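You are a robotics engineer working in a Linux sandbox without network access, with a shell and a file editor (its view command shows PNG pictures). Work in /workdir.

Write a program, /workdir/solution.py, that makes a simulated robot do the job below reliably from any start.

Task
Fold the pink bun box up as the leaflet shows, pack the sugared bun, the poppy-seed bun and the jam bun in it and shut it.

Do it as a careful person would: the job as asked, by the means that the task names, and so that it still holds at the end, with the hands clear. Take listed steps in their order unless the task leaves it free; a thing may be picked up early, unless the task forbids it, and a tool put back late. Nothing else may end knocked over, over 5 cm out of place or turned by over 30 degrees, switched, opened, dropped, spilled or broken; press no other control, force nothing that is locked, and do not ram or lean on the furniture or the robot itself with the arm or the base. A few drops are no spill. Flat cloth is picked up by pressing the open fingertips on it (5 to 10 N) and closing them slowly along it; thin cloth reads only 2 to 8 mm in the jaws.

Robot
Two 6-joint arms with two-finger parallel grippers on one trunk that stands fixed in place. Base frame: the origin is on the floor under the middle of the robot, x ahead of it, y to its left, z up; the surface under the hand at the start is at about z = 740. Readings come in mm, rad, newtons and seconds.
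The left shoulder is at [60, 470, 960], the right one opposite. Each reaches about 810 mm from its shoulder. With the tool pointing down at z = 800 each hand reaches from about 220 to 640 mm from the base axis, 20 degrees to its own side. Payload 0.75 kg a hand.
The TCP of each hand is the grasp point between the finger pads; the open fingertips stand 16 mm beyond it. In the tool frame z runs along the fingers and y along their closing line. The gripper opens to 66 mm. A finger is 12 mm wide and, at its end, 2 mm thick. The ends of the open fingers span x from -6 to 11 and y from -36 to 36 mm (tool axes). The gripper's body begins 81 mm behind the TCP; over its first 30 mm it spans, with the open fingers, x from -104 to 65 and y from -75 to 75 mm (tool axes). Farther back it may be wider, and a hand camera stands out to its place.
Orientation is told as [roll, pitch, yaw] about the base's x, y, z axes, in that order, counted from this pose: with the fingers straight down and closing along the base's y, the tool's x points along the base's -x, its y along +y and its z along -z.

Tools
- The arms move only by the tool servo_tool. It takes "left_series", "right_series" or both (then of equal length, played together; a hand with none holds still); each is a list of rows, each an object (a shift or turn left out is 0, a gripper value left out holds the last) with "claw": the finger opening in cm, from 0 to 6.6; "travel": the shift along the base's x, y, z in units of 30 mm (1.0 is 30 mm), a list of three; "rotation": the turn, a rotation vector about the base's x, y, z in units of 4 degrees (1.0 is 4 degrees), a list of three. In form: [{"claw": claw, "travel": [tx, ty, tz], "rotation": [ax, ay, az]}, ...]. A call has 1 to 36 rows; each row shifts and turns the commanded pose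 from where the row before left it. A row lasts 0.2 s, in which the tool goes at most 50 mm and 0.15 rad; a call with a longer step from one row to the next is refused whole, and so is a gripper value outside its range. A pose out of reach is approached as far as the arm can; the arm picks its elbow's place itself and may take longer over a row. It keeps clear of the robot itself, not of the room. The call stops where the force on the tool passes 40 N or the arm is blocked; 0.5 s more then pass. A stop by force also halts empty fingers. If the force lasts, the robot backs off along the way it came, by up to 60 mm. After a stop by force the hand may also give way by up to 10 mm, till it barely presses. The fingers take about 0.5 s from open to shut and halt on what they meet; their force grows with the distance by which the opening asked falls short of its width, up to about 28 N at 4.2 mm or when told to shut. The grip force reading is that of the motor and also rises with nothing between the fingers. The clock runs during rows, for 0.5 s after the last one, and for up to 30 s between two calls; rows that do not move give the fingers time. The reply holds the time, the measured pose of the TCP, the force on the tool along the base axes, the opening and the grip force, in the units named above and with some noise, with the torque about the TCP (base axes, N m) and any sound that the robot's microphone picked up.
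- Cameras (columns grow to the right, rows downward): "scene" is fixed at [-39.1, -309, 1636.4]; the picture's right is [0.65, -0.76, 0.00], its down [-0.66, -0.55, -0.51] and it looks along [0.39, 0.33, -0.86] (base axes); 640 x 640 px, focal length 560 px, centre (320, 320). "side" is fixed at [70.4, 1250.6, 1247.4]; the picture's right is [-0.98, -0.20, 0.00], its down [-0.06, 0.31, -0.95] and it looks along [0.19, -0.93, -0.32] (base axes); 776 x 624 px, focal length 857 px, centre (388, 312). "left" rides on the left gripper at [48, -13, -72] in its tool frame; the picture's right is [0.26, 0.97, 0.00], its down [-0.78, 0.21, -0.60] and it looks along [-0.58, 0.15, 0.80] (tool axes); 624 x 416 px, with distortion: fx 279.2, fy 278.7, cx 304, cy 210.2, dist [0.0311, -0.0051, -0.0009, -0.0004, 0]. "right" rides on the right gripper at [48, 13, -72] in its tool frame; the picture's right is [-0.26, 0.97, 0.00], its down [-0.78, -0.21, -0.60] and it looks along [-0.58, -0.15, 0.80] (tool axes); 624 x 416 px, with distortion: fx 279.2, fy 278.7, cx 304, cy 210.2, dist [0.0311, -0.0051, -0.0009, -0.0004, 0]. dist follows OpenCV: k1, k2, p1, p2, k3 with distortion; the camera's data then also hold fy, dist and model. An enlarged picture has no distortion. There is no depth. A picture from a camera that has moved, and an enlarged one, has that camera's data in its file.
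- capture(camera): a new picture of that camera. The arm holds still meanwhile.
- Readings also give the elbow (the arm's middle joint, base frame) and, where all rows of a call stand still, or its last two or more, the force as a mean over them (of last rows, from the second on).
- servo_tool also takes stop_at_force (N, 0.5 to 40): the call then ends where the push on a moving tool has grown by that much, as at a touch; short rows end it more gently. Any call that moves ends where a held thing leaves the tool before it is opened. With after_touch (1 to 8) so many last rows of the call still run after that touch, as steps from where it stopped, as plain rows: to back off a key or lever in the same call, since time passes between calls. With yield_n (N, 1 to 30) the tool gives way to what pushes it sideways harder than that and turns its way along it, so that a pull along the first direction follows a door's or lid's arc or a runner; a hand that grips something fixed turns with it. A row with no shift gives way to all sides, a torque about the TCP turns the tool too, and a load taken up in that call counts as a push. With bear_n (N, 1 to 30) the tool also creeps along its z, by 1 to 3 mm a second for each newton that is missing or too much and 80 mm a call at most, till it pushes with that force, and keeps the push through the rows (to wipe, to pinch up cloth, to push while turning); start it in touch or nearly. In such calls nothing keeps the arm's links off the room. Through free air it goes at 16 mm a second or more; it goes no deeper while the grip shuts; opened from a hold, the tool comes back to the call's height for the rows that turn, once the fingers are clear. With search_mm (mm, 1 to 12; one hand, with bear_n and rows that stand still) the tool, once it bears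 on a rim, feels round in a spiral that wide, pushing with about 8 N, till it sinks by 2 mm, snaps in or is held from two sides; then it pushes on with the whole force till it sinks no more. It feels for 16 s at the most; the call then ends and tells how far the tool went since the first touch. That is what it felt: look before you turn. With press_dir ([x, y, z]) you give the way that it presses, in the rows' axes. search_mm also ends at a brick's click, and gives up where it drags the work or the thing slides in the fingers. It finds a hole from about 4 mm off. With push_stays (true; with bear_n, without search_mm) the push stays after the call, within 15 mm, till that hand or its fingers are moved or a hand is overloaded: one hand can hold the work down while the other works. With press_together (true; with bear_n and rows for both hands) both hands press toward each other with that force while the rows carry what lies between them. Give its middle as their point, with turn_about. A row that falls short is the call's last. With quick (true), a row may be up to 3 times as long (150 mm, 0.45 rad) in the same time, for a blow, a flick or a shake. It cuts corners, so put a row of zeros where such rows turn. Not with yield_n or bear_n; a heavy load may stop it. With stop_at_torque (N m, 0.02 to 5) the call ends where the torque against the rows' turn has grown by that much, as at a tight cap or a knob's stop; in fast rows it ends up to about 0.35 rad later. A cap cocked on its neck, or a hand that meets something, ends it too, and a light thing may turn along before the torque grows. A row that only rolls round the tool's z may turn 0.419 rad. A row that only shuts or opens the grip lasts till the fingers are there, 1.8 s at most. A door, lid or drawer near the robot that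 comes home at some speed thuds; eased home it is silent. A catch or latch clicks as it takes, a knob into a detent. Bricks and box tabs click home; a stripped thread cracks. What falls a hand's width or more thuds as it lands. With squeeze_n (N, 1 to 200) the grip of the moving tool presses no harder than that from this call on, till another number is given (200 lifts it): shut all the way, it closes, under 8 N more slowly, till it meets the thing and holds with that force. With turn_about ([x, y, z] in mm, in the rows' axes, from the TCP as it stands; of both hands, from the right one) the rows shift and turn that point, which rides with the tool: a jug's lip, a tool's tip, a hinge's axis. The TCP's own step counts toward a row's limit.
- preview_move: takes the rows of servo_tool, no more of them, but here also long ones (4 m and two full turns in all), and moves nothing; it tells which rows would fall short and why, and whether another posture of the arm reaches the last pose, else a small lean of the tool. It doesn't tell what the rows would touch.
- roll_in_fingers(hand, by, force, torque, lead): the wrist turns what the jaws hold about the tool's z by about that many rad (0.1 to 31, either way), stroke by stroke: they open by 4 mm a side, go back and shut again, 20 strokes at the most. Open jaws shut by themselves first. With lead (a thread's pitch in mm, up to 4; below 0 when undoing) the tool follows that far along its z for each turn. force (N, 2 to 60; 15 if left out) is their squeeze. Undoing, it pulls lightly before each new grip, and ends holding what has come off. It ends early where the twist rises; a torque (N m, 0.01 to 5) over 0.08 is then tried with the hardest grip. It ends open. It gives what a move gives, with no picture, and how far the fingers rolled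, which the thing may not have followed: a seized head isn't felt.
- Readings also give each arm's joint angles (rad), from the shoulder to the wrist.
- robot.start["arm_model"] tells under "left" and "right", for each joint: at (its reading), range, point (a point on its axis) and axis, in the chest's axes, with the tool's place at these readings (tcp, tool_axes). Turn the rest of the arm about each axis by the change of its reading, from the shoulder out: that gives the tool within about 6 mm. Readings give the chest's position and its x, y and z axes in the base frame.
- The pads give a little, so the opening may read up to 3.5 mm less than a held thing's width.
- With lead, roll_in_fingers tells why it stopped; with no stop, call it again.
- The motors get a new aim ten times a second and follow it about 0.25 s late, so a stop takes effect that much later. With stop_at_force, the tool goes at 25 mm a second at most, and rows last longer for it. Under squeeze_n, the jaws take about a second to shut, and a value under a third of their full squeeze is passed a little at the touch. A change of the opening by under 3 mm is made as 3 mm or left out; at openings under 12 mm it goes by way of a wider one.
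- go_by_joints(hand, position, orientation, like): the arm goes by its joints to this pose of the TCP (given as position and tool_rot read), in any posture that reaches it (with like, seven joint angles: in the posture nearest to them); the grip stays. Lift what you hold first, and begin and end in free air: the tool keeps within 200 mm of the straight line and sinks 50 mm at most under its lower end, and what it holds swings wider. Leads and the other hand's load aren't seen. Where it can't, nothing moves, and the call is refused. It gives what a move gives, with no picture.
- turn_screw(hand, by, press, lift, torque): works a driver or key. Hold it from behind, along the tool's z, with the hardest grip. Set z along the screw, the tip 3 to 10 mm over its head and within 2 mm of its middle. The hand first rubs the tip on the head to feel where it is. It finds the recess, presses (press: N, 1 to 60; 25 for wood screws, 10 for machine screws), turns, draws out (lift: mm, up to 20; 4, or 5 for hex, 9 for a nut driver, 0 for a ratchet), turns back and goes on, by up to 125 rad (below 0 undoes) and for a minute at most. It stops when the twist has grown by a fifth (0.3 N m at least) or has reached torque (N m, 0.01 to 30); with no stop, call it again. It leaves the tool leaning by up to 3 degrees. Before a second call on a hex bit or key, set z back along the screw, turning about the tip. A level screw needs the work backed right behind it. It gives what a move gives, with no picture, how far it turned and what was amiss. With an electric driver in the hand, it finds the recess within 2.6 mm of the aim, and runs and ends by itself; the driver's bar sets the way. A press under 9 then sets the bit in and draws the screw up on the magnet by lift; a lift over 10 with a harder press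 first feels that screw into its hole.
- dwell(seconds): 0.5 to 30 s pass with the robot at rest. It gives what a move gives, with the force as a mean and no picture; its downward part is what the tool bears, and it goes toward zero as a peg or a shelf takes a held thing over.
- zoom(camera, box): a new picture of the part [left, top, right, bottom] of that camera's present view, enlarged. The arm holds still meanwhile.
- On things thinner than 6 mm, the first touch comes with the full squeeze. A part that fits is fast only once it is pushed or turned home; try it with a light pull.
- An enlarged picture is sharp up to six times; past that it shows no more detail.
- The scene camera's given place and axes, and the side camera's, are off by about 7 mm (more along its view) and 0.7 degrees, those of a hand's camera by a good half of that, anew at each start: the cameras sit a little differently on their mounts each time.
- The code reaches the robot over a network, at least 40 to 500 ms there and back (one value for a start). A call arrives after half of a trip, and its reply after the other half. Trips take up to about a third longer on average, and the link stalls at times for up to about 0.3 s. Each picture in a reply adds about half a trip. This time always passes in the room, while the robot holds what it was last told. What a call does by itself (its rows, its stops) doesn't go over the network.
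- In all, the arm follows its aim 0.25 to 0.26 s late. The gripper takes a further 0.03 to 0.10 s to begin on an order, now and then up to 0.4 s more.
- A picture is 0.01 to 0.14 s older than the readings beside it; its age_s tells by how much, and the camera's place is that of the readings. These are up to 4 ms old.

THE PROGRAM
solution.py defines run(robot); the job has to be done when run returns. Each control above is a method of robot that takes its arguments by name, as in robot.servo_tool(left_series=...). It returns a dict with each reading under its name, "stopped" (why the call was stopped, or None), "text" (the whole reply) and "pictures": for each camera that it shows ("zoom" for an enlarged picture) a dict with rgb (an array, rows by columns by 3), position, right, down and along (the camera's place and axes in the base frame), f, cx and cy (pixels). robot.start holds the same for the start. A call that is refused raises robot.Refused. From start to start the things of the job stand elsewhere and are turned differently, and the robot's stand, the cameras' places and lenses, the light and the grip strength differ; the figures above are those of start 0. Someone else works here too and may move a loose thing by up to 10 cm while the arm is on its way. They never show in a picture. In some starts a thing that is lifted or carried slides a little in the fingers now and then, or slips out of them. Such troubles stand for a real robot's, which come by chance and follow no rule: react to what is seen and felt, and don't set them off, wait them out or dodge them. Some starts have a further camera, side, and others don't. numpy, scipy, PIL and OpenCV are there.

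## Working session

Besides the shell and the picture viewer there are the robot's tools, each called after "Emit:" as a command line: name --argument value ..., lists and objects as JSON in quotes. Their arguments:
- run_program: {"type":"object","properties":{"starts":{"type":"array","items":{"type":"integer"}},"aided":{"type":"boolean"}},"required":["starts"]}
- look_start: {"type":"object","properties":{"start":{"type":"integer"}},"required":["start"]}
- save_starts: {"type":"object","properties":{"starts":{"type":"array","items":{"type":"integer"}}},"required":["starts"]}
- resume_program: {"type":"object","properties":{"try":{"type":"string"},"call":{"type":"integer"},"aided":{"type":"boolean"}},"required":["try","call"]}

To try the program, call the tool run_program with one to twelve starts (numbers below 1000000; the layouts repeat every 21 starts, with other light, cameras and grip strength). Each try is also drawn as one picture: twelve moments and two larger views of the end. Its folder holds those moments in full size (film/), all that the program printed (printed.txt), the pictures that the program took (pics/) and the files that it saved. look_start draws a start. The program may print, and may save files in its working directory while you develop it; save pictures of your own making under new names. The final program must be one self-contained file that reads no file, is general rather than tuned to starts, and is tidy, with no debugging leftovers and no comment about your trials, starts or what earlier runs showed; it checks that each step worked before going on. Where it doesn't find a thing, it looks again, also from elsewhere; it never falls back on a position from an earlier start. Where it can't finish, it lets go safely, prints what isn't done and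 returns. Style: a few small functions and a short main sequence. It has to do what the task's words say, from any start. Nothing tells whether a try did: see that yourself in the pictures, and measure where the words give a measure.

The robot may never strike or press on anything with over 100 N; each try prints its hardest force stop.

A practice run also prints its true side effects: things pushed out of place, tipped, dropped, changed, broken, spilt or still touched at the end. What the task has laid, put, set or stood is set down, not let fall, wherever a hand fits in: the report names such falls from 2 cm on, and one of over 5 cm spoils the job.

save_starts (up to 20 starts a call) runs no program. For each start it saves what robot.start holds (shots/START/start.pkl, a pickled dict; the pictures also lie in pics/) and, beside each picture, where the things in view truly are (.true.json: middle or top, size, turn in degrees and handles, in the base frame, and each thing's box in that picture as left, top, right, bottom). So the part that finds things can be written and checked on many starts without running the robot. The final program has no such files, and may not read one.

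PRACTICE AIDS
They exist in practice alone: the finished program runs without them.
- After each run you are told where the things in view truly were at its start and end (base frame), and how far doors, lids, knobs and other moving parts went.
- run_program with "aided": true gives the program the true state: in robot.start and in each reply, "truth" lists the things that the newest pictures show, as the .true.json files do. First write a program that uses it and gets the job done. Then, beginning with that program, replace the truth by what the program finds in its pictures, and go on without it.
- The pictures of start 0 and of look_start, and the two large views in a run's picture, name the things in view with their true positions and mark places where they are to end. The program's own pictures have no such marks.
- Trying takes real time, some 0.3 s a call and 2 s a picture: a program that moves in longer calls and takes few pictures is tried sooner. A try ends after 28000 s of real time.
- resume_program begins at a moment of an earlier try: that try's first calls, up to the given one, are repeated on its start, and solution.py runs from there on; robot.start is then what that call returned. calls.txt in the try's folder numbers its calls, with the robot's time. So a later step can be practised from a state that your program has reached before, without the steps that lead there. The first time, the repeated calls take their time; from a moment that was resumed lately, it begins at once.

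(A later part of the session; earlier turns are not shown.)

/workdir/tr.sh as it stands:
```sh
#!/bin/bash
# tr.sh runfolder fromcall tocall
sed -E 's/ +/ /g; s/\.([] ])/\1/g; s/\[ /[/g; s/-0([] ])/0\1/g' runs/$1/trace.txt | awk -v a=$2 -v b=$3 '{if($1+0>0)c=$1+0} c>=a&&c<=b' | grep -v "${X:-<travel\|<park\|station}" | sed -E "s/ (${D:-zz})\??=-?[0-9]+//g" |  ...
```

Emit:
run_program --starts '[234,238,239,242,227,240,232,236,229,243,235,237]' --aided true

```text
start 234: the program ran to its end; ended at 1865 s after 985 calls; force stops 0; side effects: none; picture: runs/109_start234/film.png
truly, at the start (base frame, mm): pink bun box middle [382.0, 265.0, 741.0], turned -87.0 degrees; sugared bun middle [379.0, -98.0, 762.0], turned 72.0 degrees; pink bun box inside top [386.0, 265.0, 742.0], turned -87.0 degrees; poppy-seed bun middle [460.0, -124.0, 762.0], turned 142.0 degrees; jam bun middle [541.0, -149.0, 762.0], turned -148.0 degrees; bun platter middle [460.0, -124.0, 745.0], turned -108.0 degrees; pink bun box right inner wall middle [391.0, 62.0, 741.0], turned to 0.0 degrees (shut 90.0, open 0.0); pink bun box right wall top middle [390.0, 95.0, 741.0], turned to 0.0 degrees (shut 90.0, open 0.0); pink bun box right outer wall middle [388.0, 128.0, 741.0], turned to -0.0 degrees (shut 90.0, open 0.0); pink bun box right front ear middle [305.0, 134.0, 741.0], turned to -0.0 degrees (shut 90.0, open 0.0); pink bun box back wall middle [466.0, 269.0, 741.0], turned to -0.0 degrees (shut 90.0, open 0.0); pink bun box front wall middle [298.0, 261.0, 741.0], turned to 0.0 degrees (shut 90.0, open 0.0); pink bun box left outer wall middle [375.0, 402.0, 741.0], turned to -0.0 degrees (shut 90.0, open 0.0); pink bun box left back ear middle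 [459.0, 396.0, 741.0], turned to 0.0 degrees (shut 90.0, open 0.0); pink bun box right back ear middle [471.0, 142.0, 741.0], turned to 0.0 degrees (shut 90.0, open 0.0); pink bun box left front ear middle [293.0, 388.0, 741.0], turned to -0.0 degrees (shut 90.0, open 0.0)
truly, at the end (base frame, mm): pink bun box middle [353.0, 64.0, 741.0], turned -97.0 degrees; sugared bun middle [381.0, 122.0, 754.0], turned 58.0 degrees; pink bun box inside top [357.0, 64.0, 742.0], turned -97.0 degrees; poppy-seed bun middle [363.0, 6.0, 754.0], turned 130.0 degrees; jam bun middle [354.0, 67.0, 754.0], turned -161.0 degrees
truly, parts that move: pink bun box right inner wall turns from 90 (shut) to 0 (open) degrees: 0 at the start, -0.2 to 155.7 on the way, 90.8 at the end; pink bun box right wall top turns from 90 (shut) to 0 (open) degrees: 0 at the start, -0.2 to 96.2 on the way, 88.5 at the end; pink bun box right outer wall turns from 90 (shut) to 0 (open) degrees: -0 at the start, -0.1 to 90.3 on the way, 89.6 at the end; pink bun box right front ear turns from 90 (shut) to 0 (open) degrees: -0 at the start, -35.9 to 168.1 on the way, 89.5 at the end; pink bun box back wall turns from 90 (shut) to 0 (open) degrees: -0 at the start, -0.1 to 91.2 on the way, 90.9 at the end; pink bun box front wall turns from 90 (shut) to 0 (open) degrees: 0 at the start, 0 to 151.5 on the way, 89.4 at the end; pink bun box left outer wall turns from 90 (shut) to 0 (open) degrees: -0 at the start, -0.6 to 90.5 on the way, 89.6 at the end; pink bun box left back ear turns from 90 (shut) to 0 (open) degrees: 0 at the start, 0 to 167.8 on the way, 89.5 at the end

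start 238: the program ran to its end; ended at 1686 s after 919 calls; force stops 0; side effects: none; picture: runs/109_start238/film.png
truly, at the start (base frame, mm): pink bun box middle [310.0, 30.0, 741.0], turned -107.0 degrees; sugared bun middle [400.0, -179.0, 763.0], turned 73.0 degrees; pink bun box inside top [314.0, 28.0, 742.0], turned -107.0 degrees; poppy-seed bun middle [482.0, -204.0, 763.0], turned 143.0 degrees; jam bun middle [563.0, -228.0, 763.0], turned -147.0 degrees; pink bun box left outer wall middle [351.0, 160.0, 741.0], turned to -0.0 degrees (shut 90.0, open 0.0); pink bun box left back ear middle [427.0, 126.0, 741.0], turned to -0.0 degrees (shut 90.0, open 0.0); pink bun box back wall middle [391.0, 4.0, 741.0], turned to 0.0 degrees (shut 90.0, open 0.0); pink bun box left wall top middle [361.0, 192.0, 741.0], turned to -0.0 degrees (shut 90.0, open 0.0); pink bun box left front ear middle [269.0, 176.0, 741.0], turned to 0.0 degrees (shut 90.0, open 0.0); pink bun box front wall middle [229.0, 55.0, 741.0], turned to 0.0 degrees (shut 90.0, open 0.0); bun platter middle [482.0, -203.0, 746.0], turned -107.0 degrees; pink bun box left inner wall middle [370.0, 224.0, 741.0], turned to -0.0 degrees (shut 90.0, open 0.0); pink bun box right inner wall middle [249.0, -164.0, 741.0], turned to -0.0 degrees (shut 90.0, open 0.0); pink bun box right lid wing middle [435.0, -136.0, 741.0], turned to -0.1 degrees (shut 90.0, open 0.0); pink bun box right back ear middle [351.0, -116.0, 741.0], turned to -0.0 degrees (shut 90.0, open 0.0)
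truly, at the end (base frame, mm): pink bun box middle [352.0, 63.0, 741.0], turned -96.0 degrees; sugared bun middle [380.0, 120.0, 754.0], turned 65.0 degrees; pink bun box inside top [356.0, 63.0, 742.0], turned -96.0 degrees; poppy-seed bun middle [364.0, 4.0, 754.0], turned 133.0 degrees; jam bun middle [358.0, 65.0, 754.0], turned -159.0 degrees; checked towel middle [319.0, 572.0, 760.0], its own corners [[289.0, 641.0, 741.0], [413.0, 591.0, 741.0], [435.0, 497.0, 741.0], [216.0, 552.0, 742.0]], 22% lying open
truly, parts that move: pink bun box left outer wall turns from 90 (shut) to 0 (open) degrees: -0 at the start, -0.8 to 90.5 on the way, 89.6 at the end; pink bun box left back ear turns from 90 (shut) to 0 (open) degrees: -0 at the start, -0 to 171.8 on the way, 89.6 at the end; pink bun box back wall turns from 90 (shut) to 0 (open) degrees: 0 at the start, -0.1 to 91.2 on the way, 91 at the end; pink bun box left wall top turns from 90 (shut) to 0 (open) degrees: -0 at the start, -0.2 to 87.9 on the way, 86.4 at the end; pink bun box left front ear turns from 90 (shut) to 0 (open) degrees: 0 at the start, -28.5 to 170.4 on the way, 89.5 at the end; pink bun box front wall turns from 90 (shut) to 0 (open) degrees: 0 at the start, 0 to 150.6 on the way, 89.4 at the end; pink bun box left inner wall turns from 90 (shut) to 0 (open) degrees: -0 at the start, -0.1 to 155.7 on the way, 92.7 at the end; pink bun box right inner wall turns from 90 (shut) to 0 (open) degrees: -0 at the start, -0.3 to 155.8 on the way, 89.5 at the end

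start 239: the program ran to its end; ended at 1962 s after 891 calls; force stops 1, the hardest at 40 N; side effects: none; picture: runs/109_start239/film.png
truly, at the start (base frame, mm): pink bun box middle [264.0, 301.0, 741.0], turned -71.0 degrees; sugared bun middle [503.0, -137.0, 762.0], turned -79.0 degrees; pink bun box inside top [268.0, 302.0, 742.0], turned -71.0 degrees; poppy-seed bun middle [419.0, -153.0, 762.0], turned -9.0 degrees; jam bun middle [336.0, -170.0, 762.0], turned 61.0 degrees; pink bun box right back ear middle [385.0, 208.0, 741.0], turned to 0.0 degrees (shut 90.0, open 0.0); pink bun box right lid wing middle [464.0, 243.0, 741.0], turned to 0.0 degrees (shut 90.0, open 0.0); pink bun box back wall middle [344.0, 329.0, 741.0], turned to -0.0 degrees (shut 90.0, open 0.0); pink bun box lid middle [423.0, 356.0, 741.0], turned to -0.0 degrees (shut 90.0, open 0.0); pink bun box right outer wall middle [310.0, 171.0, 741.0], turned to -0.0 degrees (shut 90.0, open 0.0); pink bun box right wall top middle [321.0, 140.0, 741.0], turned to 0.0 degrees (shut 90.0, open 0.0); pink bun box right inner wall middle [332.0, 109.0, 741.0], turned to 0.0 degrees (shut 90.0, open 0.0); bun platter middle [419.0, -153.0, 745.0], turned 101.0 degrees; pink bun box tuck flap middle [499.0, 383.0, 741.0], turned to -0.0 degrees (shut 90.0, open 0.0); pink bun box right front ear middle [228.0, 154.0, 741.0], turned to -0.0 degrees (shut 90.0, open 0.0); pink bun box front wall middle [185.0, 273.0, 741.0], turned to 0.0 degrees (shut 90.0, open 0.0)
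truly, at the end (base frame, mm): pink bun box middle [339.0, 68.0, 741.0], turned -99.0 degrees; sugared bun middle [369.0, 124.0, 754.0], turned -91.0 degrees; pink bun box inside top [343.0, 67.0, 742.0], turned -99.0 degrees; poppy-seed bun middle [345.0, 8.0, 754.0], turned -51.0 degrees; jam bun middle [340.0, 70.0, 754.0], turned 47.0 degrees; checked towel middle [319.0, 672.0, 760.0], its own corners [[289.0, 741.0, 741.0], [413.0, 691.0, 741.0], [435.0, 597.0, 741.0], [216.0, 652.0, 742.0]], 22% lying open
truly, parts that move: pink bun box right back ear turns from 90 (shut) to 0 (open) degrees: 0 at the start, 0 to 169.8 on the way, 89.7 at the end; pink bun box right lid wing turns from 90 (shut) to 0 (open) degrees: 0 at the start, 0 to 172 on the way, 103.2 at the end; pink bun box back wall turns from 90 (shut) to 0 (open) degrees: -0 at the start, -0.1 to 91.2 on the way, 91.1 at the end; pink bun box lid turns from 90 (shut) to 0 (open) degrees: -0 at the start, -5 to 91.2 on the way, 91.1 at the end; pink bun box right outer wall turns from 90 (shut) to 0 (open) degrees: -0 at the start, -0.1 to 90.4 on the way, 89.6 at the end; pink bun box right wall top turns from 90 (shut) to 0 (open) degrees: 0 at the start, -0.4 to 89.9 on the way, 88.4 at the end; pink bun box right inner wall turns from 90 (shut) to 0 (open) degrees: 0 at the start, -0.6 to 155.6 on the way, 91 at the end; pink bun box tuck flap turns from 90 (shut) to 0 (open) degrees: -0 at the start, -0 to 114.2 on the way, 88.4 at the end

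start 242: the program ran to its end; ended at 1929 s after 1035 calls; force stops 0; side effects: none; picture: runs/109_start242/film.png
truly, at the start (base frame, mm): pink bun box middle [328.0, 246.0, 741.0], turned -99.0 degrees; sugared bun middle [493.0, -21.0, 762.0], turned 63.0 degrees; pink bun box inside top [332.0, 246.0, 742.0], turned -99.0 degrees; poppy-seed bun middle [569.0, -60.0, 762.0], turned 133.0 degrees; jam bun middle [645.0, -99.0, 762.0], turned -157.0 degrees; pink bun box right inner wall middle [298.0, 45.0, 741.0], turned to 0.0 degrees (shut 90.0, open 0.0); pink bun box left back ear middle [429.0, 359.0, 741.0], turned to 0.0 degrees (shut 90.0, open 0.0); pink bun box right wall top middle [303.0, 78.0, 741.0], turned to 0.0 degrees (shut 90.0, open 0.0); pink bun box left lid wing middle [513.0, 340.0, 741.0], turned to 0.0 degrees (shut 90.0, open 0.0); pink bun box left outer wall middle [348.0, 382.0, 741.0], turned to -0.0 degrees (shut 90.0, open 0.0); pink bun box back wall middle [412.0, 234.0, 741.0], turned to -0.0 degrees (shut 90.0, open 0.0); pink bun box left wall top middle [353.0, 415.0, 741.0], turned to 0.0 degrees (shut 90.0, open 0.0); pink bun box right back ear middle [391.0, 108.0, 741.0], turned to 0.0 degrees (shut 90.0, open 0.0); pink bun box right outer wall middle [308.0, 111.0, 741.0], turned to -0.0 degrees (shut 90.0, open 0.0); pink bun box lid middle [494.0, 221.0, 741.0], turned to -0.0 degrees (shut 90.0, open 0.0); pink bun box left inner wall middle [358.0, 447.0, 741.0], turned to 0.0 degrees (shut 90.0, open 0.0)
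truly, at the end (base frame, mm): pink bun box middle [345.0, 61.0, 741.0], turned -93.0 degrees; sugared bun middle [368.0, 120.0, 754.0], turned 54.0 degrees; pink bun box inside top [349.0, 61.0, 742.0], turned -93.0 degrees; poppy-seed bun middle [358.0, 0.0, 754.0], turned 124.0 degrees; jam bun middle [343.0, 61.0, 754.0], turned 178.0 degrees
truly, parts that move: pink bun box right inner wall turns from 90 (shut) to 0 (open) degrees: 0 at the start, -0.4 to 155.7 on the way, 85.3 at the end; pink bun box left back ear turns from 90 (shut) to 0 (open) degrees: 0 at the start, 0 to 164.2 on the way, 89.5 at the end; pink bun box right wall top turns from 90 (shut) to 0 (open) degrees: 0 at the start, 0 to 95.8 on the way, 94 at the end; pink bun box left lid wing turns from 90 (shut) to 0 (open) degrees: 0 at the start, 0 to 164.7 on the way, 94.4 at the end; pink bun box left outer wall turns from 90 (shut) to 0 (open) degrees: -0 at the start, -0.3 to 90.4 on the way, 89.6 at the end; pink bun box back wall turns from 90 (shut) to 0 (open) degrees: -0 at the start, -0.1 to 91.2 on the way, 91.2 at the end; pink bun box left wall top turns from 90 (shut) to 0 (open) degrees: 0 at the start, -0.1 to 88.5 on the way, 86.2 at the end; pink bun box right back ear turns from 90 (shut) to 0 (open) degrees: 0 at the start, 0 to 171.8 on the way, 89.7 at the end

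start 227: the program ran to its end; ended at 1827 s after 982 calls; force stops 0; side effects: none; picture: runs/109_start227/film.png
truly, at the start (base frame, mm): pink bun box middle [292.0, 184.0, 741.0], turned -72.0 degrees; sugared bun middle [419.0, -98.0, 762.0], turned 16.0 degrees; pink bun box inside top [296.0, 185.0, 742.0], turned -72.0 degrees; poppy-seed bun middle [442.0, -180.0, 762.0], turned 86.0 degrees; jam bun middle [465.0, -262.0, 762.0], turned 156.0 degrees; bun platter middle [442.0, -180.0, 745.0], turned -164.0 degrees; pink bun box right inner wall middle [356.0, -9.0, 741.0], turned to 0.0 degrees (shut 90.0, open 0.0); pink bun box right wall top middle [345.0, 22.0, 741.0], turned to 0.0 degrees (shut 90.0, open 0.0); pink bun box right outer wall middle [335.0, 54.0, 741.0], turned to -0.0 degrees (shut 90.0, open 0.0); bun box leaflet middle [691.0, -122.0, 883.0], turned -92.0 degrees; pink bun box right front ear middle [253.0, 37.0, 741.0], turned to -0.0 degrees (shut 90.0, open 0.0); pink bun box back wall middle [372.0, 210.0, 741.0], turned to -0.0 degrees (shut 90.0, open 0.0); pink bun box front wall middle [212.0, 157.0, 741.0], turned to 0.0 degrees (shut 90.0, open 0.0); pink bun box right back ear middle [410.0, 89.0, 741.0], turned to 0.0 degrees (shut 90.0, open 0.0); pink bun box lid middle [451.0, 237.0, 741.0], turned to -0.0 degrees (shut 90.0, open 0.0); pink bun box left outer wall middle [249.0, 314.0, 741.0], turned to -0.0 degrees (shut 90.0, open 0.0)
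truly, at the end (base frame, mm): pink bun box middle [342.0, 66.0, 741.0], turned -95.0 degrees; sugared bun middle [366.0, 121.0, 754.0], turned 5.0 degrees; pink bun box inside top [346.0, 66.0, 742.0], turned -95.0 degrees; poppy-seed bun middle [355.0, 7.0, 754.0], turned 73.0 degrees; jam bun middle [339.0, 68.0, 754.0], turned 147.0 degrees; checked towel middle [319.0, 622.0, 760.0], its own corners [[289.0, 691.0, 741.0], [413.0, 641.0, 741.0], [435.0, 547.0, 741.0], [216.0, 602.0, 742.0]], 22% lying open
truly, parts that move: pink bun box right inner wall turns from 90 (shut) to 0 (open) degrees: 0 at the start, -0.4 to 155.8 on the way, 88.5 at the end; pink bun box right wall top turns from 90 (shut) to 0 (open) degrees: 0 at the start, -1.9 to 92.5 on the way, 90.9 at the end; pink bun box right outer wall turns from 90 (shut) to 0 (open) degrees: -0 at the start, -0.2 to 90.4 on the way, 89.6 at the end; pink bun box right front ear turns from 90 (shut) to 0 (open) degrees: -0 at the start, -33.5 to 169.6 on the way, 89.5 at the end; pink bun box back wall turns from 90 (shut) to 0 (open) degrees: -0 at the start, -0.2 to 91.2 on the way, 91.2 at the end; pink bun box front wall turns from 90 (shut) to 0 (open) degrees: 0 at the start, 0 to 150.3 on the way, 89.2 at the end; pink bun box right back ear turns from 90 (shut) to 0 (open) degrees: 0 at the start, 0 to 171.1 on the way, 89.6 at the end; pink bun box lid turns from 90 (shut) to 0 (open) degrees: -0 at the start, -5.6 to 91.1 on the way, 91 at the end

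start 240: the program ran to its end; ended at 1684 s after 877 calls; force stops 0; side effects: none; picture: runs/109_start240/film.png
truly, at the start (base frame, mm): pink bun box middle [327.0, 121.0, 741.0], turned -122.0 degrees; sugared bun middle [575.0, -245.0, 762.0], turned -92.0 degrees; pink bun box inside top [331.0, 119.0, 742.0], turned -122.0 degrees; poppy-seed bun middle [490.0, -243.0, 762.0], turned -22.0 degrees; jam bun middle [405.0, -240.0, 762.0], turned 48.0 degrees; pink bun box back wall middle [399.0, 77.0, 741.0], turned to -0.0 degrees (shut 90.0, open 0.0); pink bun box right back ear middle [330.0, -30.0, 741.0], turned to 0.0 degrees (shut 90.0, open 0.0); pink bun box right outer wall middle [254.0, 5.0, 741.0], turned to -0.0 degrees (shut 90.0, open 0.0); pink bun box lid middle [469.0, 32.0, 741.0], turned to -0.0 degrees (shut 90.0, open 0.0); pink bun box front wall middle [256.0, 166.0, 741.0], turned to 0.0 degrees (shut 90.0, open 0.0); pink bun box right wall top middle [237.0, -23.0, 741.0], turned to 0.0 degrees (shut 90.0, open 0.0); pink bun box right lid wing middle [406.0, -71.0, 741.0], turned to 0.0 degrees (shut 90.0, open 0.0); pink bun box right front ear middle [190.0, 58.0, 741.0], turned to -0.0 degrees (shut 90.0, open 0.0); pink bun box left back ear middle [465.0, 185.0, 741.0], turned to 0.0 degrees (shut 90.0, open 0.0); pink bun box right inner wall middle [219.0, -51.0, 741.0], turned to 0.0 degrees (shut 90.0, open 0.0); pink bun box left outer wall middle [400.0, 238.0, 741.0], turned to -0.0 degrees (shut 90.0, open 0.0)
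truly, at the end (base frame, mm): pink bun box middle [357.0, 53.0, 741.0], turned -94.0 degrees; sugared bun middle [382.0, 112.0, 754.0], turned -109.0 degrees; pink bun box inside top [361.0, 52.0, 742.0], turned -94.0 degrees; poppy-seed bun middle [370.0, -8.0, 754.0], turned -31.0 degrees; jam bun middle [357.0, 54.0, 754.0], turned 39.0 degrees; checked towel middle [319.0, 522.0, 760.0], its own corners [[289.0, 591.0, 741.0], [413.0, 541.0, 741.0], [436.0, 448.0, 741.0], [216.0, 502.0, 742.0]], 23% lying open
truly, parts that move: pink bun box back wall turns from 90 (shut) to 0 (open) degrees: -0 at the start, -0.2 to 91.2 on the way, 91 at the end; pink bun box right back ear turns from 90 (shut) to 0 (open) degrees: 0 at the start, 0 to 166.4 on the way, 89.5 at the end; pink bun box right outer wall turns from 90 (shut) to 0 (open) degrees: -0 at the start, -0.2 to 90.4 on the way, 89.6 at the end; pink bun box lid turns from 90 (shut) to 0 (open) degrees: -0 at the start, -4.4 to 91.3 on the way, 91.3 at the end; pink bun box front wall turns from 90 (shut) to 0 (open) degrees: 0 at the start, 0 to 150.2 on the way, 89.4 at the end; pink bun box right wall top turns from 90 (shut) to 0 (open) degrees: 0 at the start, -0.1 to 91.5 on the way, 89.6 at the end; pink bun box right lid wing turns from 90 (shut) to 0 (open) degrees: 0 at the start, 0 to 172 on the way, 103.2 at the end; pink bun box right front ear turns from 90 (shut) to 0 (open) degrees: -0 at the start, -27.7 to 171.4 on the way, 89.5 at the end

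start 232: the program ran to its end; ended at 2038 s after 967 calls; force stops 0; side effects: none; picture: runs/109_start232/film.png
truly, at the start (base frame, mm): pink bun box middle [366.0, 112.0, 741.0], turned -69.0 degrees; sugared bun middle [385.0, -184.0, 762.0], turned 82.0 degrees; pink bun box inside top [370.0, 114.0, 742.0], turned -69.0 degrees; poppy-seed bun middle [469.0, -197.0, 762.0], turned 152.0 degrees; jam bun middle [553.0, -209.0, 762.0], turned -138.0 degrees; pink bun box front wall middle [287.0, 82.0, 741.0], turned to 0.0 degrees (shut 90.0, open 0.0); bun platter middle [469.0, -197.0, 745.0], turned -98.0 degrees; pink bun box back wall middle [445.0, 143.0, 741.0], turned to -0.0 degrees (shut 90.0, open 0.0); pink bun box left outer wall middle [317.0, 240.0, 741.0], turned to -0.0 degrees (shut 90.0, open 0.0); pink bun box left front ear middle [243.0, 201.0, 741.0], turned to -0.0 degrees (shut 90.0, open 0.0); pink bun box right inner wall middle [439.0, -77.0, 741.0], turned to 0.0 degrees (shut 90.0, open 0.0); pink bun box left wall top middle [305.0, 271.0, 741.0], turned to 0.0 degrees (shut 90.0, open 0.0); pink bun box left back ear middle [398.0, 261.0, 741.0], turned to 0.0 degrees (shut 90.0, open 0.0); pink bun box right front ear middle [334.0, -36.0, 741.0], turned to -0.0 degrees (shut 90.0, open 0.0); pink bun box right wall top middle [427.0, -47.0, 741.0], turned to 0.0 degrees (shut 90.0, open 0.0); pink bun box right outer wall middle [415.0, -16.0, 741.0], turned to -0.0 degrees (shut 90.0, open 0.0)
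truly, at the end (base frame, mm): pink bun box middle [361.0, 54.0, 741.0], turned -101.0 degrees; sugared bun middle [390.0, 112.0, 754.0], turned 65.0 degrees; pink bun box inside top [365.0, 53.0, 742.0], turned -101.0 degrees; poppy-seed bun middle [366.0, -7.0, 754.0], turned 136.0 degrees; jam bun middle [360.0, 57.0, 754.0], turned -161.0 degrees
truly, parts that move: pink bun box front wall turns from 90 (shut) to 0 (open) degrees: 0 at the start, 0 to 149.8 on the way, 89.3 at the end; pink bun box back wall turns from 90 (shut) to 0 (open) degrees: -0 at the start, -0.2 to 91.2 on the way, 91.1 at the end; pink bun box left outer wall turns from 90 (shut) to 0 (open) degrees: -0 at the start, -0.8 to 90.5 on the way, 89.6 at the end; pink bun box left front ear turns from 90 (shut) to 0 (open) degrees: -0 at the start, -27.7 to 172 on the way, 89.5 at the end; pink bun box right inner wall turns from 90 (shut) to 0 (open) degrees: 0 at the start, -0.5 to 155.8 on the way, 89.9 at the end; pink bun box left wall top turns from 90 (shut) to 0 (open) degrees: 0 at the start, -0.1 to 90.3 on the way, 89 at the end; pink bun box left back ear turns from 90 (shut) to 0 (open) degrees: 0 at the start, 0 to 168.8 on the way, 89.5 at the end; pink bun box right front ear turns from 90 (shut) to 0 (open) degrees: -0 at the start, -27.7 to 171.4 on the way, 89.5 at the end

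start 236: the program ran to its end; ended at 1885 s after 839 calls; force stops 0; side effects: none; picture: runs/109_start236/film.png
truly, at the start (base frame, mm): pink bun box middle [301.0, 163.0, 741.0], turned -117.0 degrees; sugared bun middle [413.0, -176.0, 762.0], turned 8.0 degrees; pink bun box inside top [305.0, 161.0, 742.0], turned -117.0 degrees; poppy-seed bun middle [426.0, -260.0, 762.0], turned 78.0 degrees; jam bun middle [438.0, -344.0, 762.0], turned 148.0 degrees; bun platter middle [426.0, -260.0, 745.0], turned -172.0 degrees; pink bun box right outer wall middle [239.0, 41.0, 741.0], turned to -0.0 degrees (shut 90.0, open 0.0); pink bun box right back ear middle [318.0, 12.0, 741.0], turned to 0.0 degrees (shut 90.0, open 0.0); pink bun box right wall top middle [224.0, 11.0, 741.0], turned to 0.0 degrees (shut 90.0, open 0.0); pink bun box back wall middle [377.0, 125.0, 741.0], turned to -0.0 degrees (shut 90.0, open 0.0); bun box leaflet middle [653.0, -151.0, 883.0], turned -104.0 degrees; pink bun box right inner wall middle [209.0, -18.0, 741.0], turned to 0.0 degrees (shut 90.0, open 0.0); pink bun box right front ear middle [170.0, 87.0, 741.0], turned to -0.0 degrees (shut 90.0, open 0.0); pink bun box right lid wing middle [397.0, -21.0, 741.0], turned to 0.0 degrees (shut 90.0, open 0.0); pink bun box front wall middle [226.0, 201.0, 741.0], turned to 0.0 degrees (shut 90.0, open 0.0); pink bun box lid middle [451.0, 87.0, 741.0], turned to -0.0 degrees (shut 90.0, open 0.0)
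truly, at the end (base frame, mm): pink bun box middle [355.0, 55.0, 741.0], turned -101.0 degrees; sugared bun middle [385.0, 111.0, 754.0], turned -20.0 degrees; pink bun box inside top [359.0, 54.0, 742.0], turned -101.0 degrees; poppy-seed bun middle [363.0, -5.0, 754.0], turned 81.0 degrees; jam bun middle [357.0, 55.0, 754.0], turned 134.0 degrees; checked towel middle [319.0, 572.0, 760.0], its own corners [[289.0, 641.0, 741.0], [413.0, 591.0, 741.0], [435.0, 497.0, 741.0], [216.0, 552.0, 742.0]], 22% lying open
truly, parts that move: pink bun box right outer wall turns from 90 (shut) to 0 (open) degrees: -0 at the start, -0.1 to 90.5 on the way, 89.6 at the end; pink bun box right back ear turns from 90 (shut) to 0 (open) degrees: 0 at the start, 0 to 169.8 on the way, 89.5 at the end; pink bun box right wall top turns from 90 (shut) to 0 (open) degrees: 0 at the start, -0.3 to 94 on the way, 92.5 at the end; pink bun box back wall turns from 90 (shut) to 0 (open) degrees: -0 at the start, -0.1 to 91.2 on the way, 91 at the end; pink bun box right inner wall turns from 90 (shut) to 0 (open) degrees: 0 at the start, -0.4 to 155.8 on the way, 86.8 at the end; pink bun box right front ear turns from 90 (shut) to 0 (open) degrees: -0 at the start, -31.4 to 169.8 on the way, 89.5 at the end; pink bun box right lid wing turns from 90 (shut) to 0 (open) degrees: 0 at the start, 0 to 172 on the way, 103.2 at the end; pink bun box front wall turns from 90 (shut) to 0 (open) degrees: 0 at the start, 0 to 151.2 on the way, 89.4 at the end

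start 229: the program ran to its end; ended at 1762 s after 924 calls; force stops 0; side effects: none; picture: runs/109_start229/film.png
truly, at the start (base frame, mm): pink bun box middle [432.0, 194.0, 741.0], turned -78.0 degrees; sugared bun middle [607.0, -232.0, 762.0], turned 172.0 degrees; pink bun box inside top [436.0, 195.0, 742.0], turned -78.0 degrees; poppy-seed bun middle [619.0, -148.0, 762.0], turned -118.0 degrees; jam bun middle [631.0, -64.0, 762.0], turned -48.0 degrees; pink bun box front wall middle [349.0, 176.0, 741.0], turned to 0.0 degrees (shut 90.0, open 0.0); pink bun box right front ear middle [377.0, 52.0, 741.0], turned to -0.0 degrees (shut 90.0, open 0.0); pink bun box right outer wall middle [461.0, 60.0, 741.0], turned to -0.0 degrees (shut 90.0, open 0.0); pink bun box left front ear middle [324.0, 301.0, 741.0], turned to -0.0 degrees (shut 90.0, open 0.0); pink bun box right wall top middle [468.0, 27.0, 741.0], turned to 0.0 degrees (shut 90.0, open 0.0); kefir jar lid middle [520.0, -638.0, 747.0], turned 90.0 degrees; pink bun box back wall middle [514.0, 212.0, 741.0], turned to -0.0 degrees (shut 90.0, open 0.0); pink bun box left outer wall middle [403.0, 328.0, 741.0], turned to -0.0 degrees (shut 90.0, open 0.0); pink bun box right inner wall middle [475.0, -5.0, 741.0], turned to 0.0 degrees (shut 90.0, open 0.0); pink bun box right back ear middle [539.0, 87.0, 741.0], turned to 0.0 degrees (shut 90.0, open 0.0); kefir maker middle [550.0, -810.0, 767.0], turned -90.0 degrees
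truly, at the end (base frame, mm): pink bun box middle [352.0, 50.0, 741.0], turned -95.0 degrees; sugared bun middle [380.0, 109.0, 754.0], turned 159.0 degrees; pink bun box inside top [356.0, 49.0, 742.0], turned -95.0 degrees; poppy-seed bun middle [363.0, -9.0, 754.0], turned -130.0 degrees; jam bun middle [349.0, 52.0, 754.0], turned -72.0 degrees
truly, parts that move: pink bun box front wall turns from 90 (shut) to 0 (open) degrees: 0 at the start, 0 to 150.4 on the way, 89.2 at the end; pink bun box right front ear turns from 90 (shut) to 0 (open) degrees: -0 at the start, -27.7 to 172 on the way, 89.5 at the end; pink bun box right outer wall turns from 90 (shut) to 0 (open) degrees: -0 at the start, -0.2 to 90.4 on the way, 89.6 at the end; pink bun box left front ear turns from 90 (shut) to 0 (open) degrees: -0 at the start, -27.7 to 172 on the way, 89.5 at the end; pink bun box right wall top turns from 90 (shut) to 0 (open) degrees: 0 at the start, -0.1 to 92.6 on the way, 90.9 at the end; pink bun box back wall turns from 90 (shut) to 0 (open) degrees: -0 at the start, -0.1 to 91.2 on the way, 91.2 at the end; pink bun box left outer wall turns from 90 (shut) to 0 (open) degrees: -0 at the start, -0.1 to 90.4 on the way, 89.6 at the end; pink bun box right inner wall turns from 90 (shut) to 0 (open) degrees: 0 at the start, -0.2 to 155.8 on the way, 88.4 at the end

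start 243: the program ran to its end; ended at 2032 s after 968 calls; force stops 0; side effects: none; picture: runs/109_start243/film.png
truly, at the start (base frame, mm): pink bun box middle [281.0, 60.0, 741.0], turned -56.0 degrees; sugared bun middle [431.0, -313.0, 762.0], turned 52.0 degrees; pink bun box inside top [284.0, 62.0, 742.0], turned -56.0 degrees; poppy-seed bun middle [498.0, -365.0, 762.0], turned 122.0 degrees; jam bun middle [565.0, -417.0, 762.0], turned -168.0 degrees; pink bun box back wall middle [351.0, 107.0, 741.0], turned to -0.0 degrees (shut 90.0, open 0.0); pink bun box right back ear middle [421.0, 1.0, 741.0], turned to 0.0 degrees (shut 90.0, open 0.0); pink bun box right outer wall middle [358.0, -53.0, 741.0], turned to -0.0 degrees (shut 90.0, open 0.0); bun platter middle [498.0, -365.0, 745.0], turned -128.0 degrees; pink bun box right wall top middle [376.0, -81.0, 741.0], turned to 0.0 degrees (shut 90.0, open 0.0); pink bun box lid middle [420.0, 154.0, 741.0], turned to -0.0 degrees (shut 90.0, open 0.0); pink bun box right lid wing middle [489.0, 54.0, 741.0], turned to 0.0 degrees (shut 90.0, open 0.0); pink bun box front wall middle [211.0, 13.0, 741.0], turned to 0.0 degrees (shut 90.0, open 0.0); pink bun box right front ear middle [283.0, -91.0, 741.0], turned to -0.0 degrees (shut 90.0, open 0.0); pink bun box right inner wall middle [394.0, -108.0, 741.0], turned to 0.0 degrees (shut 90.0, open 0.0); pink bun box left back ear middle [279.0, 212.0, 741.0], turned to 0.0 degrees (shut 90.0, open 0.0)
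truly, at the end (base frame, mm): pink bun box middle [363.0, 49.0, 741.0], turned -103.0 degrees; sugared bun middle [396.0, 106.0, 754.0], turned 34.0 degrees; pink bun box inside top [367.0, 49.0, 742.0], turned -103.0 degrees; poppy-seed bun middle [365.0, -10.0, 754.0], turned 106.0 degrees; jam bun middle [365.0, 49.0, 754.0], turned 168.0 degrees
truly, parts that move: pink bun box back wall turns from 90 (shut) to 0 (open) degrees: -0 at the start, -0.1 to 91.2 on the way, 91.1 at the end; pink bun box right back ear turns from 90 (shut) to 0 (open) degrees: 0 at the start, 0 to 168.6 on the way, 89.5 at the end; pink bun box right outer wall turns from 90 (shut) to 0 (open) degrees: -0 at the start, -0.1 to 90.4 on the way, 89.6 at the end; pink bun box right wall top turns from 90 (shut) to 0 (open) degrees: 0 at the start, 0 to 94 on the way, 92.3 at the end; pink bun box lid turns from 90 (shut) to 0 (open) degrees: -0 at the start, -5.4 to 91.3 on the way, 91.2 at the end; pink bun box right lid wing turns from 90 (shut) to 0 (open) degrees: 0 at the start, 0 to 172 on the way, 103.2 at the end; pink bun box front wall turns from 90 (shut) to 0 (open) degrees: 0 at the start, 0 to 148.8 on the way, 89.3 at the end; pink bun box right front ear turns from 90 (shut) to 0 (open) degrees: -0 at the start, -24.6 to 171.8 on the way, 89.5 at the end

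start 235: the program ran to its end; ended at 1815 s after 1026 calls; force stops 0; side effects: none; picture: runs/109_start235/film.png
truly, at the start (base frame, mm): pink bun box middle [337.0, 69.0, 741.0], turned -129.0 degrees; sugared bun middle [573.0, -305.0, 762.0], turned -120.0 degrees; pink bun box inside top [340.0, 67.0, 742.0], turned -129.0 degrees; poppy-seed bun middle [499.0, -263.0, 762.0], turned -50.0 degrees; jam bun middle [426.0, -220.0, 762.0], turned 20.0 degrees; pink bun box front wall middle [271.0, 122.0, 741.0], turned to -0.0 degrees (shut 90.0, open 0.0); pink bun box back wall middle [403.0, 17.0, 741.0], turned to -0.0 degrees (shut 90.0, open 0.0); bun platter middle [499.0, -263.0, 745.0], turned 60.0 degrees; pink bun box left outer wall middle [422.0, 177.0, 741.0], turned to -0.0 degrees (shut 90.0, open 0.0); pink bun box left front ear middle [351.0, 220.0, 741.0], turned to -0.0 degrees (shut 90.0, open 0.0); pink bun box left back ear middle [480.0, 117.0, 741.0], turned to -0.0 degrees (shut 90.0, open 0.0); pink bun box left wall top middle [443.0, 203.0, 741.0], turned to 0.0 degrees (shut 90.0, open 0.0); pink bun box right outer wall middle [251.0, -38.0, 741.0], turned to -0.0 degrees (shut 90.0, open 0.0); pink bun box right front ear middle [193.0, 22.0, 741.0], turned to -0.0 degrees (shut 90.0, open 0.0); pink bun box right back ear middle [322.0, -81.0, 741.0], turned to -0.0 degrees (shut 90.0, open 0.0); pink bun box lid middle [468.0, -35.0, 741.0], turned to 0.0 degrees (shut 90.0, open 0.0)
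truly, at the end (base frame, mm): pink bun box middle [361.0, 41.0, 741.0], turned -94.0 degrees; sugared bun middle [386.0, 100.0, 754.0], turned -126.0 degrees; pink bun box inside top [365.0, 41.0, 742.0], turned -94.0 degrees; poppy-seed bun middle [376.0, -18.0, 754.0], turned -58.0 degrees; jam bun middle [361.0, 43.0, 754.0], turned 13.0 degrees; checked towel middle [319.0, 522.0, 760.0], its own corners [[289.0, 591.0, 741.0], [413.0, 541.0, 741.0], [436.0, 448.0, 741.0], [216.0, 502.0, 742.0]], 22% lying open
truly, parts that move: pink bun box front wall turns from 90 (shut) to 0 (open) degrees: -0 at the start, -0 to 151.3 on the way, 89.2 at the end; pink bun box back wall turns from 90 (shut) to 0 (open) degrees: -0 at the start, -0.2 to 91.2 on the way, 91.1 at the end; pink bun box left outer wall turns from 90 (shut) to 0 (open) degrees: -0 at the start, -0.8 to 90.5 on the way, 89.6 at the end; pink bun box left front ear turns from 90 (shut) to 0 (open) degrees: -0 at the start, -31.8 to 169.7 on the way, 89.5 at the end; pink bun box left back ear turns from 90 (shut) to 0 (open) degrees: -0 at the start, -0 to 171.8 on the way, 89.5 at the end; pink bun box left wall top turns from 90 (shut) to 0 (open) degrees: 0 at the start, -0.1 to 87.4 on the way, 85.9 at the end; pink bun box right outer wall turns from 90 (shut) to 0 (open) degrees: -0 at the start, -0.2 to 90.3 on the way, 89.6 at the end; pink bun box right front ear turns from 90 (shut) to 0 (open) degrees: -0 at the start, -31.8 to 171.3 on the way, 89.5 at the end

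start 237: the program ran to its end; ended at 2137 s after 959 calls; force stops 0; side effects: none; picture: runs/109_start237/film.png
truly, at the start (base frame, mm): pink bun box middle [376.0, 36.0, 741.0], turned -103.0 degrees; sugared bun middle [561.0, -217.0, 762.0], turned -29.0 degrees; pink bun box inside top [380.0, 35.0, 742.0], turned -103.0 degrees; poppy-seed bun middle [520.0, -292.0, 762.0], turned 41.0 degrees; jam bun middle [479.0, -367.0, 762.0], turned 111.0 degrees; pink bun box front wall middle [294.0, 55.0, 741.0], turned to 0.0 degrees (shut 90.0, open 0.0); pink bun box left front ear middle [323.0, 178.0, 741.0], turned to -0.0 degrees (shut 90.0, open 0.0); pink bun box left outer wall middle [406.0, 170.0, 741.0], turned to -0.0 degrees (shut 90.0, open 0.0); pink bun box back wall middle [458.0, 18.0, 741.0], turned to -0.0 degrees (shut 90.0, open 0.0); pink bun box left wall top middle [413.0, 202.0, 741.0], turned to 0.0 degrees (shut 90.0, open 0.0); pink bun box left back ear middle [484.0, 142.0, 741.0], turned to 0.0 degrees (shut 90.0, open 0.0); pink bun box right front ear middle [267.0, -69.0, 741.0], turned to -0.0 degrees (shut 90.0, open 0.0); pink bun box right outer wall middle [346.0, -97.0, 741.0], turned to -0.0 degrees (shut 90.0, open 0.0); pink bun box left inner wall middle [420.0, 234.0, 741.0], turned to 0.0 degrees (shut 90.0, open 0.0); pink bun box right back ear middle [429.0, -106.0, 741.0], turned to 0.0 degrees (shut 90.0, open 0.0); pink bun box right wall top middle [338.0, -130.0, 741.0], turned to 0.0 degrees (shut 90.0, open 0.0)
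truly, at the end (base frame, mm): pink bun box middle [359.0, 46.0, 741.0], turned -97.0 degrees; sugared bun middle [385.0, 106.0, 754.0], turned -57.0 degrees; pink bun box inside top [363.0, 46.0, 742.0], turned -97.0 degrees; poppy-seed bun middle [368.0, -12.0, 754.0], turned 90.0 degrees; jam bun middle [360.0, 49.0, 754.0], turned 96.0 degrees
truly, parts that move: pink bun box front wall turns from 90 (shut) to 0 (open) degrees: 0 at the start, 0 to 151.4 on the way, 89.4 at the end; pink bun box left front ear turns from 90 (shut) to 0 (open) degrees: -0 at the start, -32.4 to 172 on the way, 89.6 at the end; pink bun box left outer wall turns from 90 (shut) to 0 (open) degrees: -0 at the start, -0.4 to 90.6 on the way, 89.6 at the end; pink bun box back wall turns from 90 (shut) to 0 (open) degrees: -0 at the start, -0.1 to 91.2 on the way, 91 at the end; pink bun box left wall top turns from 90 (shut) to 0 (open) degrees: 0 at the start, -0.1 to 87.5 on the way, 85.8 at the end; pink bun box left back ear turns from 90 (shut) to 0 (open) degrees: 0 at the start, 0 to 169.7 on the way, 89.7 at the end; pink bun box right front ear turns from 90 (shut) to 0 (open) degrees: -0 at the start, -32.4 to 168.8 on the way, 89.5 at the end; pink bun box right outer wall turns from 90 (shut) to 0 (open) degrees: -0 at the start, -0.1 to 90.4 on the way, 89.6 at the end
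```

```bash
cd /workdir; for r in runs/109_*; do echo "== $r $(grep -c '^OK' $r/log.txt) $(grep '^OK' $r/log.txt | tail -1 | sed 's/.*|//') fb: $(grep find_blank $r/log.txt | grep -v TROUBLE | awk '{printf "%s ", $5}')"; grep "TROUBLE\|STOP\|FAILED\|MOVED\|SEARCH" $r/log.txt | grep -v "held thing left\|TROUBLE [0-9]* survey the blank" | cut -c1-170; done; python3 - <<'E'
import glob, collections
D=collections.defaultdict(list)
for f in glob.glob('runs/109_*/margins.txt'):
    for l in open(f):
        k,w,n,a,b,c,call=l.split(); D[k,w,n].append((float(a),float(b),float(c),f.split('/')[1][9:],call))
for key,v in sorted(D.items()):
    m=[min(v,key=lambda r:r[i]) for i in range(3)]
    if m[0][0]<12 or (key[0]=='rows' and m[1][1]<6) or m[2][2]<10:
        print(*key,len(v),'| reach',m[0][0],m[0][3:], sorted(r[0] for r in v)[len(v)//2], '| joint' if key[0]=='rows' else '| idx',m[1][1] if key[0]=='rows' else max(r[1] for r in v),'| stand',m[2][2])
E
```

```text
== runs/109_start227 15  err[-1.  1. -0.]  fb: True 11 True 1 True True 
== runs/109_start229 15  err[-0.  1. -0.]  fb: 28 True True 
  TROUBLE 29 look_around<survey the right hand does not see the blank | [432. 194. 741.] 12 t0 
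== runs/109_start232 15  err[-4.  4.  1.]  fb: True True True 
  TROUBLE 827 pack_bun the jam bun was moved | [349.  53. 741.] 0 t0 front?=90 back=89 lbe?=90 lfe?=90 lo?=90 lt?=90 li?=90 rbe=90 rfe=90 ro=90 rt=90 ri=90
   SEARCH<review 849 1s [345.  57.  -0.] err[-4.  4. -0.] 
== runs/109_start234 15  err[-2. -2. -0.]  fb: True 27 True 1 True 
== runs/109_start235 15  err[-3.  3.  0.]  fb: True True True True 
   SEARCH<locate 125 1s [369. 170. -16.] err[-3.  4. -0.] 
  TROUBLE 125 locate<drag<arrange the box was moved | [372. 166. 741.] -16 t0 
   SEARCH<review 148 3s [369. 169. -16.] err[-3.  3. -0.] 
== runs/109_start236 15  err[3. 1. 1.]  fb: True True 
== runs/109_start237 15  err[-4.  1. -0.]  fb: True True True 
== runs/109_start238 15  err[-2.  0.  0.]  fb: True 
   SEARCH<review 84 1s [328.  77. -17.] err[-3. -0. -0.] 
== runs/109_start239 15  err[ 5. -0.  0.]  fb: 5 True 1 True 1 True True 
  STOP 216 row 11 (left hand): the force on the tool passed its limit at 40 N (the reading [ 1. -0.  3.] [ 0. -0.  0.]
== runs/109_start240 15  err[-1.  3.  1.]  fb: True 
== runs/109_start242 15  err[ 1. -2. -0.]  fb: True 16 True 
== runs/109_start243 15  err[-0.  1.  0.]  fb: True True 
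   SEARCH<locate 93 1s [332. 153.  17.] err[-1. -0.  1.] 
  TROUBLE 93 locate<drag<arrange the box was moved | [333. 153. 741.] 16 t0 
   SEARCH<review 118 3s [332. 153.  16.] err[-1. -0.  0.] 
  TROUBLE 833 pack_bun the jam bun was moved | [345.  52. 741.] -1 t0 front?=91 back?=89 lbe?=90 lfe?=90 lo?=90 lt?=87 li?=92 rbe=90 rfe?=90 ro?=90 rt=93 ri?=87
   SEARCH<review 855 1s [345.  53.  -1.] err[-0.  1. -0.] 
first choose_grasp<pack_bun right 38 | reach 0.0 ('238', '743') 15.0 | idx 70.0 | stand 11.0
first hold<sweep_over<fold_back_ear right 12 | reach 9.0 ('242', '315') 24.0 | idx 2.0 | stand 140.0
first hold<sweep_over<fold_front right 12 | reach 6.0 ('234', '274') 24.0 | idx 2.0 | stand 134.0
first sweep_over<fold_back_ear right 12 | reach 3.0 ('227', '398') 24.0 | idx 3.0 | stand 144.0
rows move<deliver<pack_bun right 72 | reach 20.0 ('229', '788') 46.0 | joint 1.0 | stand 13.0
rows move<drag<arrange right 147 | reach 24.0 ('242', '87') 53.0 | joint 3.0 | stand 29.0
rows move<hold<sweep_over right 24 | reach 24.0 ('238', '355') 33.0 | joint 3.0 | stand 135.0
rows move<lead_tuck_in<shut_lid left 192 | reach 89.0 ('235', '988') 134.0 | joint 33.0 | stand 4.0
rows move<lead_tuck_in<shut_lid right 204 | reach 169.0 ('240', '833') 249.0 | joint 16.0 | stand -17.0
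rows move<let_go<carry left 29 | reach 36.0 ('240', '546') 238.0 | joint 13.0 | stand 7.0
rows move<let_go<lock_wall left 24 | reach 315.0 ('240', '495') 324.0 | joint 46.0 | stand 6.0
rows move<let_go<lock_wall right 24 | reach 121.0 ('234', '686') 128.0 | joint 30.0 | stand 6.0
rows move<let_go<park right 160 | reach 24.0 ('238', '377') 128.0 | joint 3.0 | stand 6.0
rows move<look_around<survey left 65 | reach 10.0 ('238', '19') 191.0 | joint 12.0 | stand 21.0
rows move<look_around<survey right 56 | reach 8.0 ('235', '92') 34.0 | joint 7.0 | stand 6.0
rows move<press_lid<shut_lid left 84 | reach 105.0 ('235', '1014') 141.0 | joint 33.0 | stand 3.0
rows move<raise_back<close_side left 26 | reach 80.0 ('240', '477') 319.0 | joint 2.0 | stand 36.0
rows move<rise<station left 508 | reach 10.0 ('238', '21') 249.0 | joint 12.0 | stand 63.0
rows move<rise<station right 523 | reach 8.0 ('235', '94') 246.0 | joint 8.0 | stand -17.0
rows move<roll_ear<fold_front_ear right 24 | reach 18.0 ('227', '441') 44.0 | joint 5.0 | stand 48.0
rows move<set_down<deliver right 72 | reach 15.0 ('227', '854') 32.0 | joint 4.0 | stand 12.0
rows move<settle<drag right 131 | reach 27.0 ('234', '98') 46.0 | joint 4.0 | stand 17.0
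rows move<settle<hold right 97 | reach 24.0 ('238', '350') 31.0 | joint 4.0 | stand 130.0
rows move<settle<pack_bun right 112 | reach 20.0 ('229', '783') 170.0 | joint 1.0 | stand 20.0
rows move<settle<raise_back left 31 | reach 79.0 ('240', '474') 96.0 | joint 2.0 | stand 218.0
rows move<settle<take_wall left 125 | reach 152.0 ('235', '647') 318.0 | joint 35.0 | stand 5.0
rows move<settle<take_wall right 112 | reach 122.0 ('238', '596') 130.0 | joint 30.0 | stand 5.0
rows move<settle<travel left 947 | reach 21.0 ('232', '151') 254.0 | joint 3.0 | stand 17.0
rows move<settle<travel right 795 | reach 13.0 ('242', '854') 118.0 | joint 0.0 | stand 12.0
rows move<sweep_over<fold_back_ear right 24 | reach 14.0 ('238', '403') 26.0 | joint 3.0 | stand 145.0
travel approach<drag<arrange right 34 | reach 6.0 ('234', '90') 15.0 | idx 99.0 | stand 12.0
travel approach<hold<sweep_over right 24 | reach 9.0 ('238', '343') 15.0 | idx 99.0 | stand 128.0
travel approach<lead_tuck_in<shut_lid left 12 | reach 15.0 ('236', '796') 15.0 | idx 99.0 | stand 6.0
travel approach<sweep_over<fold_back_ear right 12 | reach 9.0 ('238', '394') 15.0 | idx 99.0 | stand 109.0
travel pack_bun right 38 | reach 9.0 ('239', '718') 15.0 | idx 99.0 | stand 11.0
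```

```bash
cd /workdir; ./tr.sh runs/109_start239 206 222 | cut -c1-210; echo; grep "look<" runs/109_start229/trace.txt | head -26 | cut -c1-100; echo; for n in 232 243; do grep " bun jam\|MOVED" runs/109_start$n/log.txt; done; grep -h "lead_tuck_in<shut_lid right" runs/109_*/margins.txt | awk '$6<8{print $6, $7}' | tr '\n' ';'
```

```text
   7 look<find_blank<find_blank<survey left True 338 / 339 s15 err[7. 4. 3.] 
   7 look<find_blank<find_blank<survey right False 28 / 64 s9 err[7. 4. 3.] 
   7 look<find_blank<find_blank<survey scene True 342 / 382 s11 err[8. 2. 1.] 
   13 look<look<look_around<survey left True 233 / 233 s9 err[6. 4. 1.] 
   15 look<look<look_around<survey left True 243 / 243 s4 err[2. 6. 1.] 
   17 look<look<look_around<survey left True 191 / 200 s21 err[2. 5. 1.] 
   19 look<look<look_around<survey left True 195 / 195 s7 err[2. 5. 1.] 
   21 look<look<look_around<survey left True 149 / 149 s1 err[3. 5. 1.] 
   29 look<look<look_around<survey right True 255 / 256 s7 err[2. 2. 1.] 
   50 look<find_blank<find_blank<survey left True 318 / 318 s13 err[6. 8. 3.] 
   50 look<find_blank<find_blank<survey right True 71 / 72 s2 err[2. 2. 0.] 
   50 look<find_blank<find_blank<survey scene True 415 / 415 s13 err[4. 3. 0.] 
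   54 look<look<look_around<survey left True 236 / 236 s11 err[1. 3. 0.] 
   56 look<look<look_around<survey left True 240 / 241 s5 err[-2.  5.  0.] 
   58 look<look<look_around<survey left True 194 / 203 s20 err[-2.  4.  1.] 
   60 look<look<look_around<survey left True 200 / 200 s7 err[-2.  4.  1.] 
   62 look<look<look_around<survey left True 149 / 149 s2 err[-1.  4.  0.] 
   70 look<look<look_around<survey right True 313 / 313 s8 err[-0.  2.  1.] 
   72 look<look<look_around<survey right True 234 / 236 s3 err[-0.  2.  0.] 
   74 look<look<look_around<survey right True 224 / 226 s11 err[-0.  2.  1.] 
   89 look<locate<approach<drag left True 149 / 178 s42 err[-0.  2.  0.] 
   95 look<locate<approach<drag right True 163 / 167 s7 err[-0.  2.  0.] 
   103 look<locate<drag<arrange left True 153 / 158 s3 err[-1.  2.  1.] 
   104 look<locate<drag<arrange right True 179 / 183 s7 err[-0.  2.  1.] 
   120 look<locate<approach<drag left True 139 / 152 s22 err[-0.  2.  1.] 
   127 look<locate<approach<drag right True 135 / 138 s3 err[-0.  2.  1.] 

   bun jam [ 503. -196.  762.] coarse [44. -8.  0.] fine None inbox [ 157. -254.   22.]
   bun jam [ 503. -196.  762.] coarse [-5.  5.  0.] fine [-4.  5.  0.] inbox [ 157. -253.   22.]
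   bun jam [346.  55. 754.] coarse [-4.  1. -0.] fine [-6.  4. -0.] inbox [ 1. -1. 14.]
   bun jam [ 513. -373.  762.] coarse [ 48. -42.   0.] fine None inbox [ 175. -424.   22.]
   bun jam [ 513. -373.  762.] coarse [-3.  2.  0.] fine [-2.  2.  0.] inbox [ 176. -422.   22.]
   bun jam [346.  52. 754.] coarse [-4.  0. -0.] fine [-1.  2. -0.] inbox [ 1.  0. 14.]
-9 962;1 947;-6 965;-7 819;-3 939;-6 899;4 866;4 867;-17 871;1 1015;-6 948;sed: can't read runs/runs/109_start239/trace.txt: No such file or directory
```

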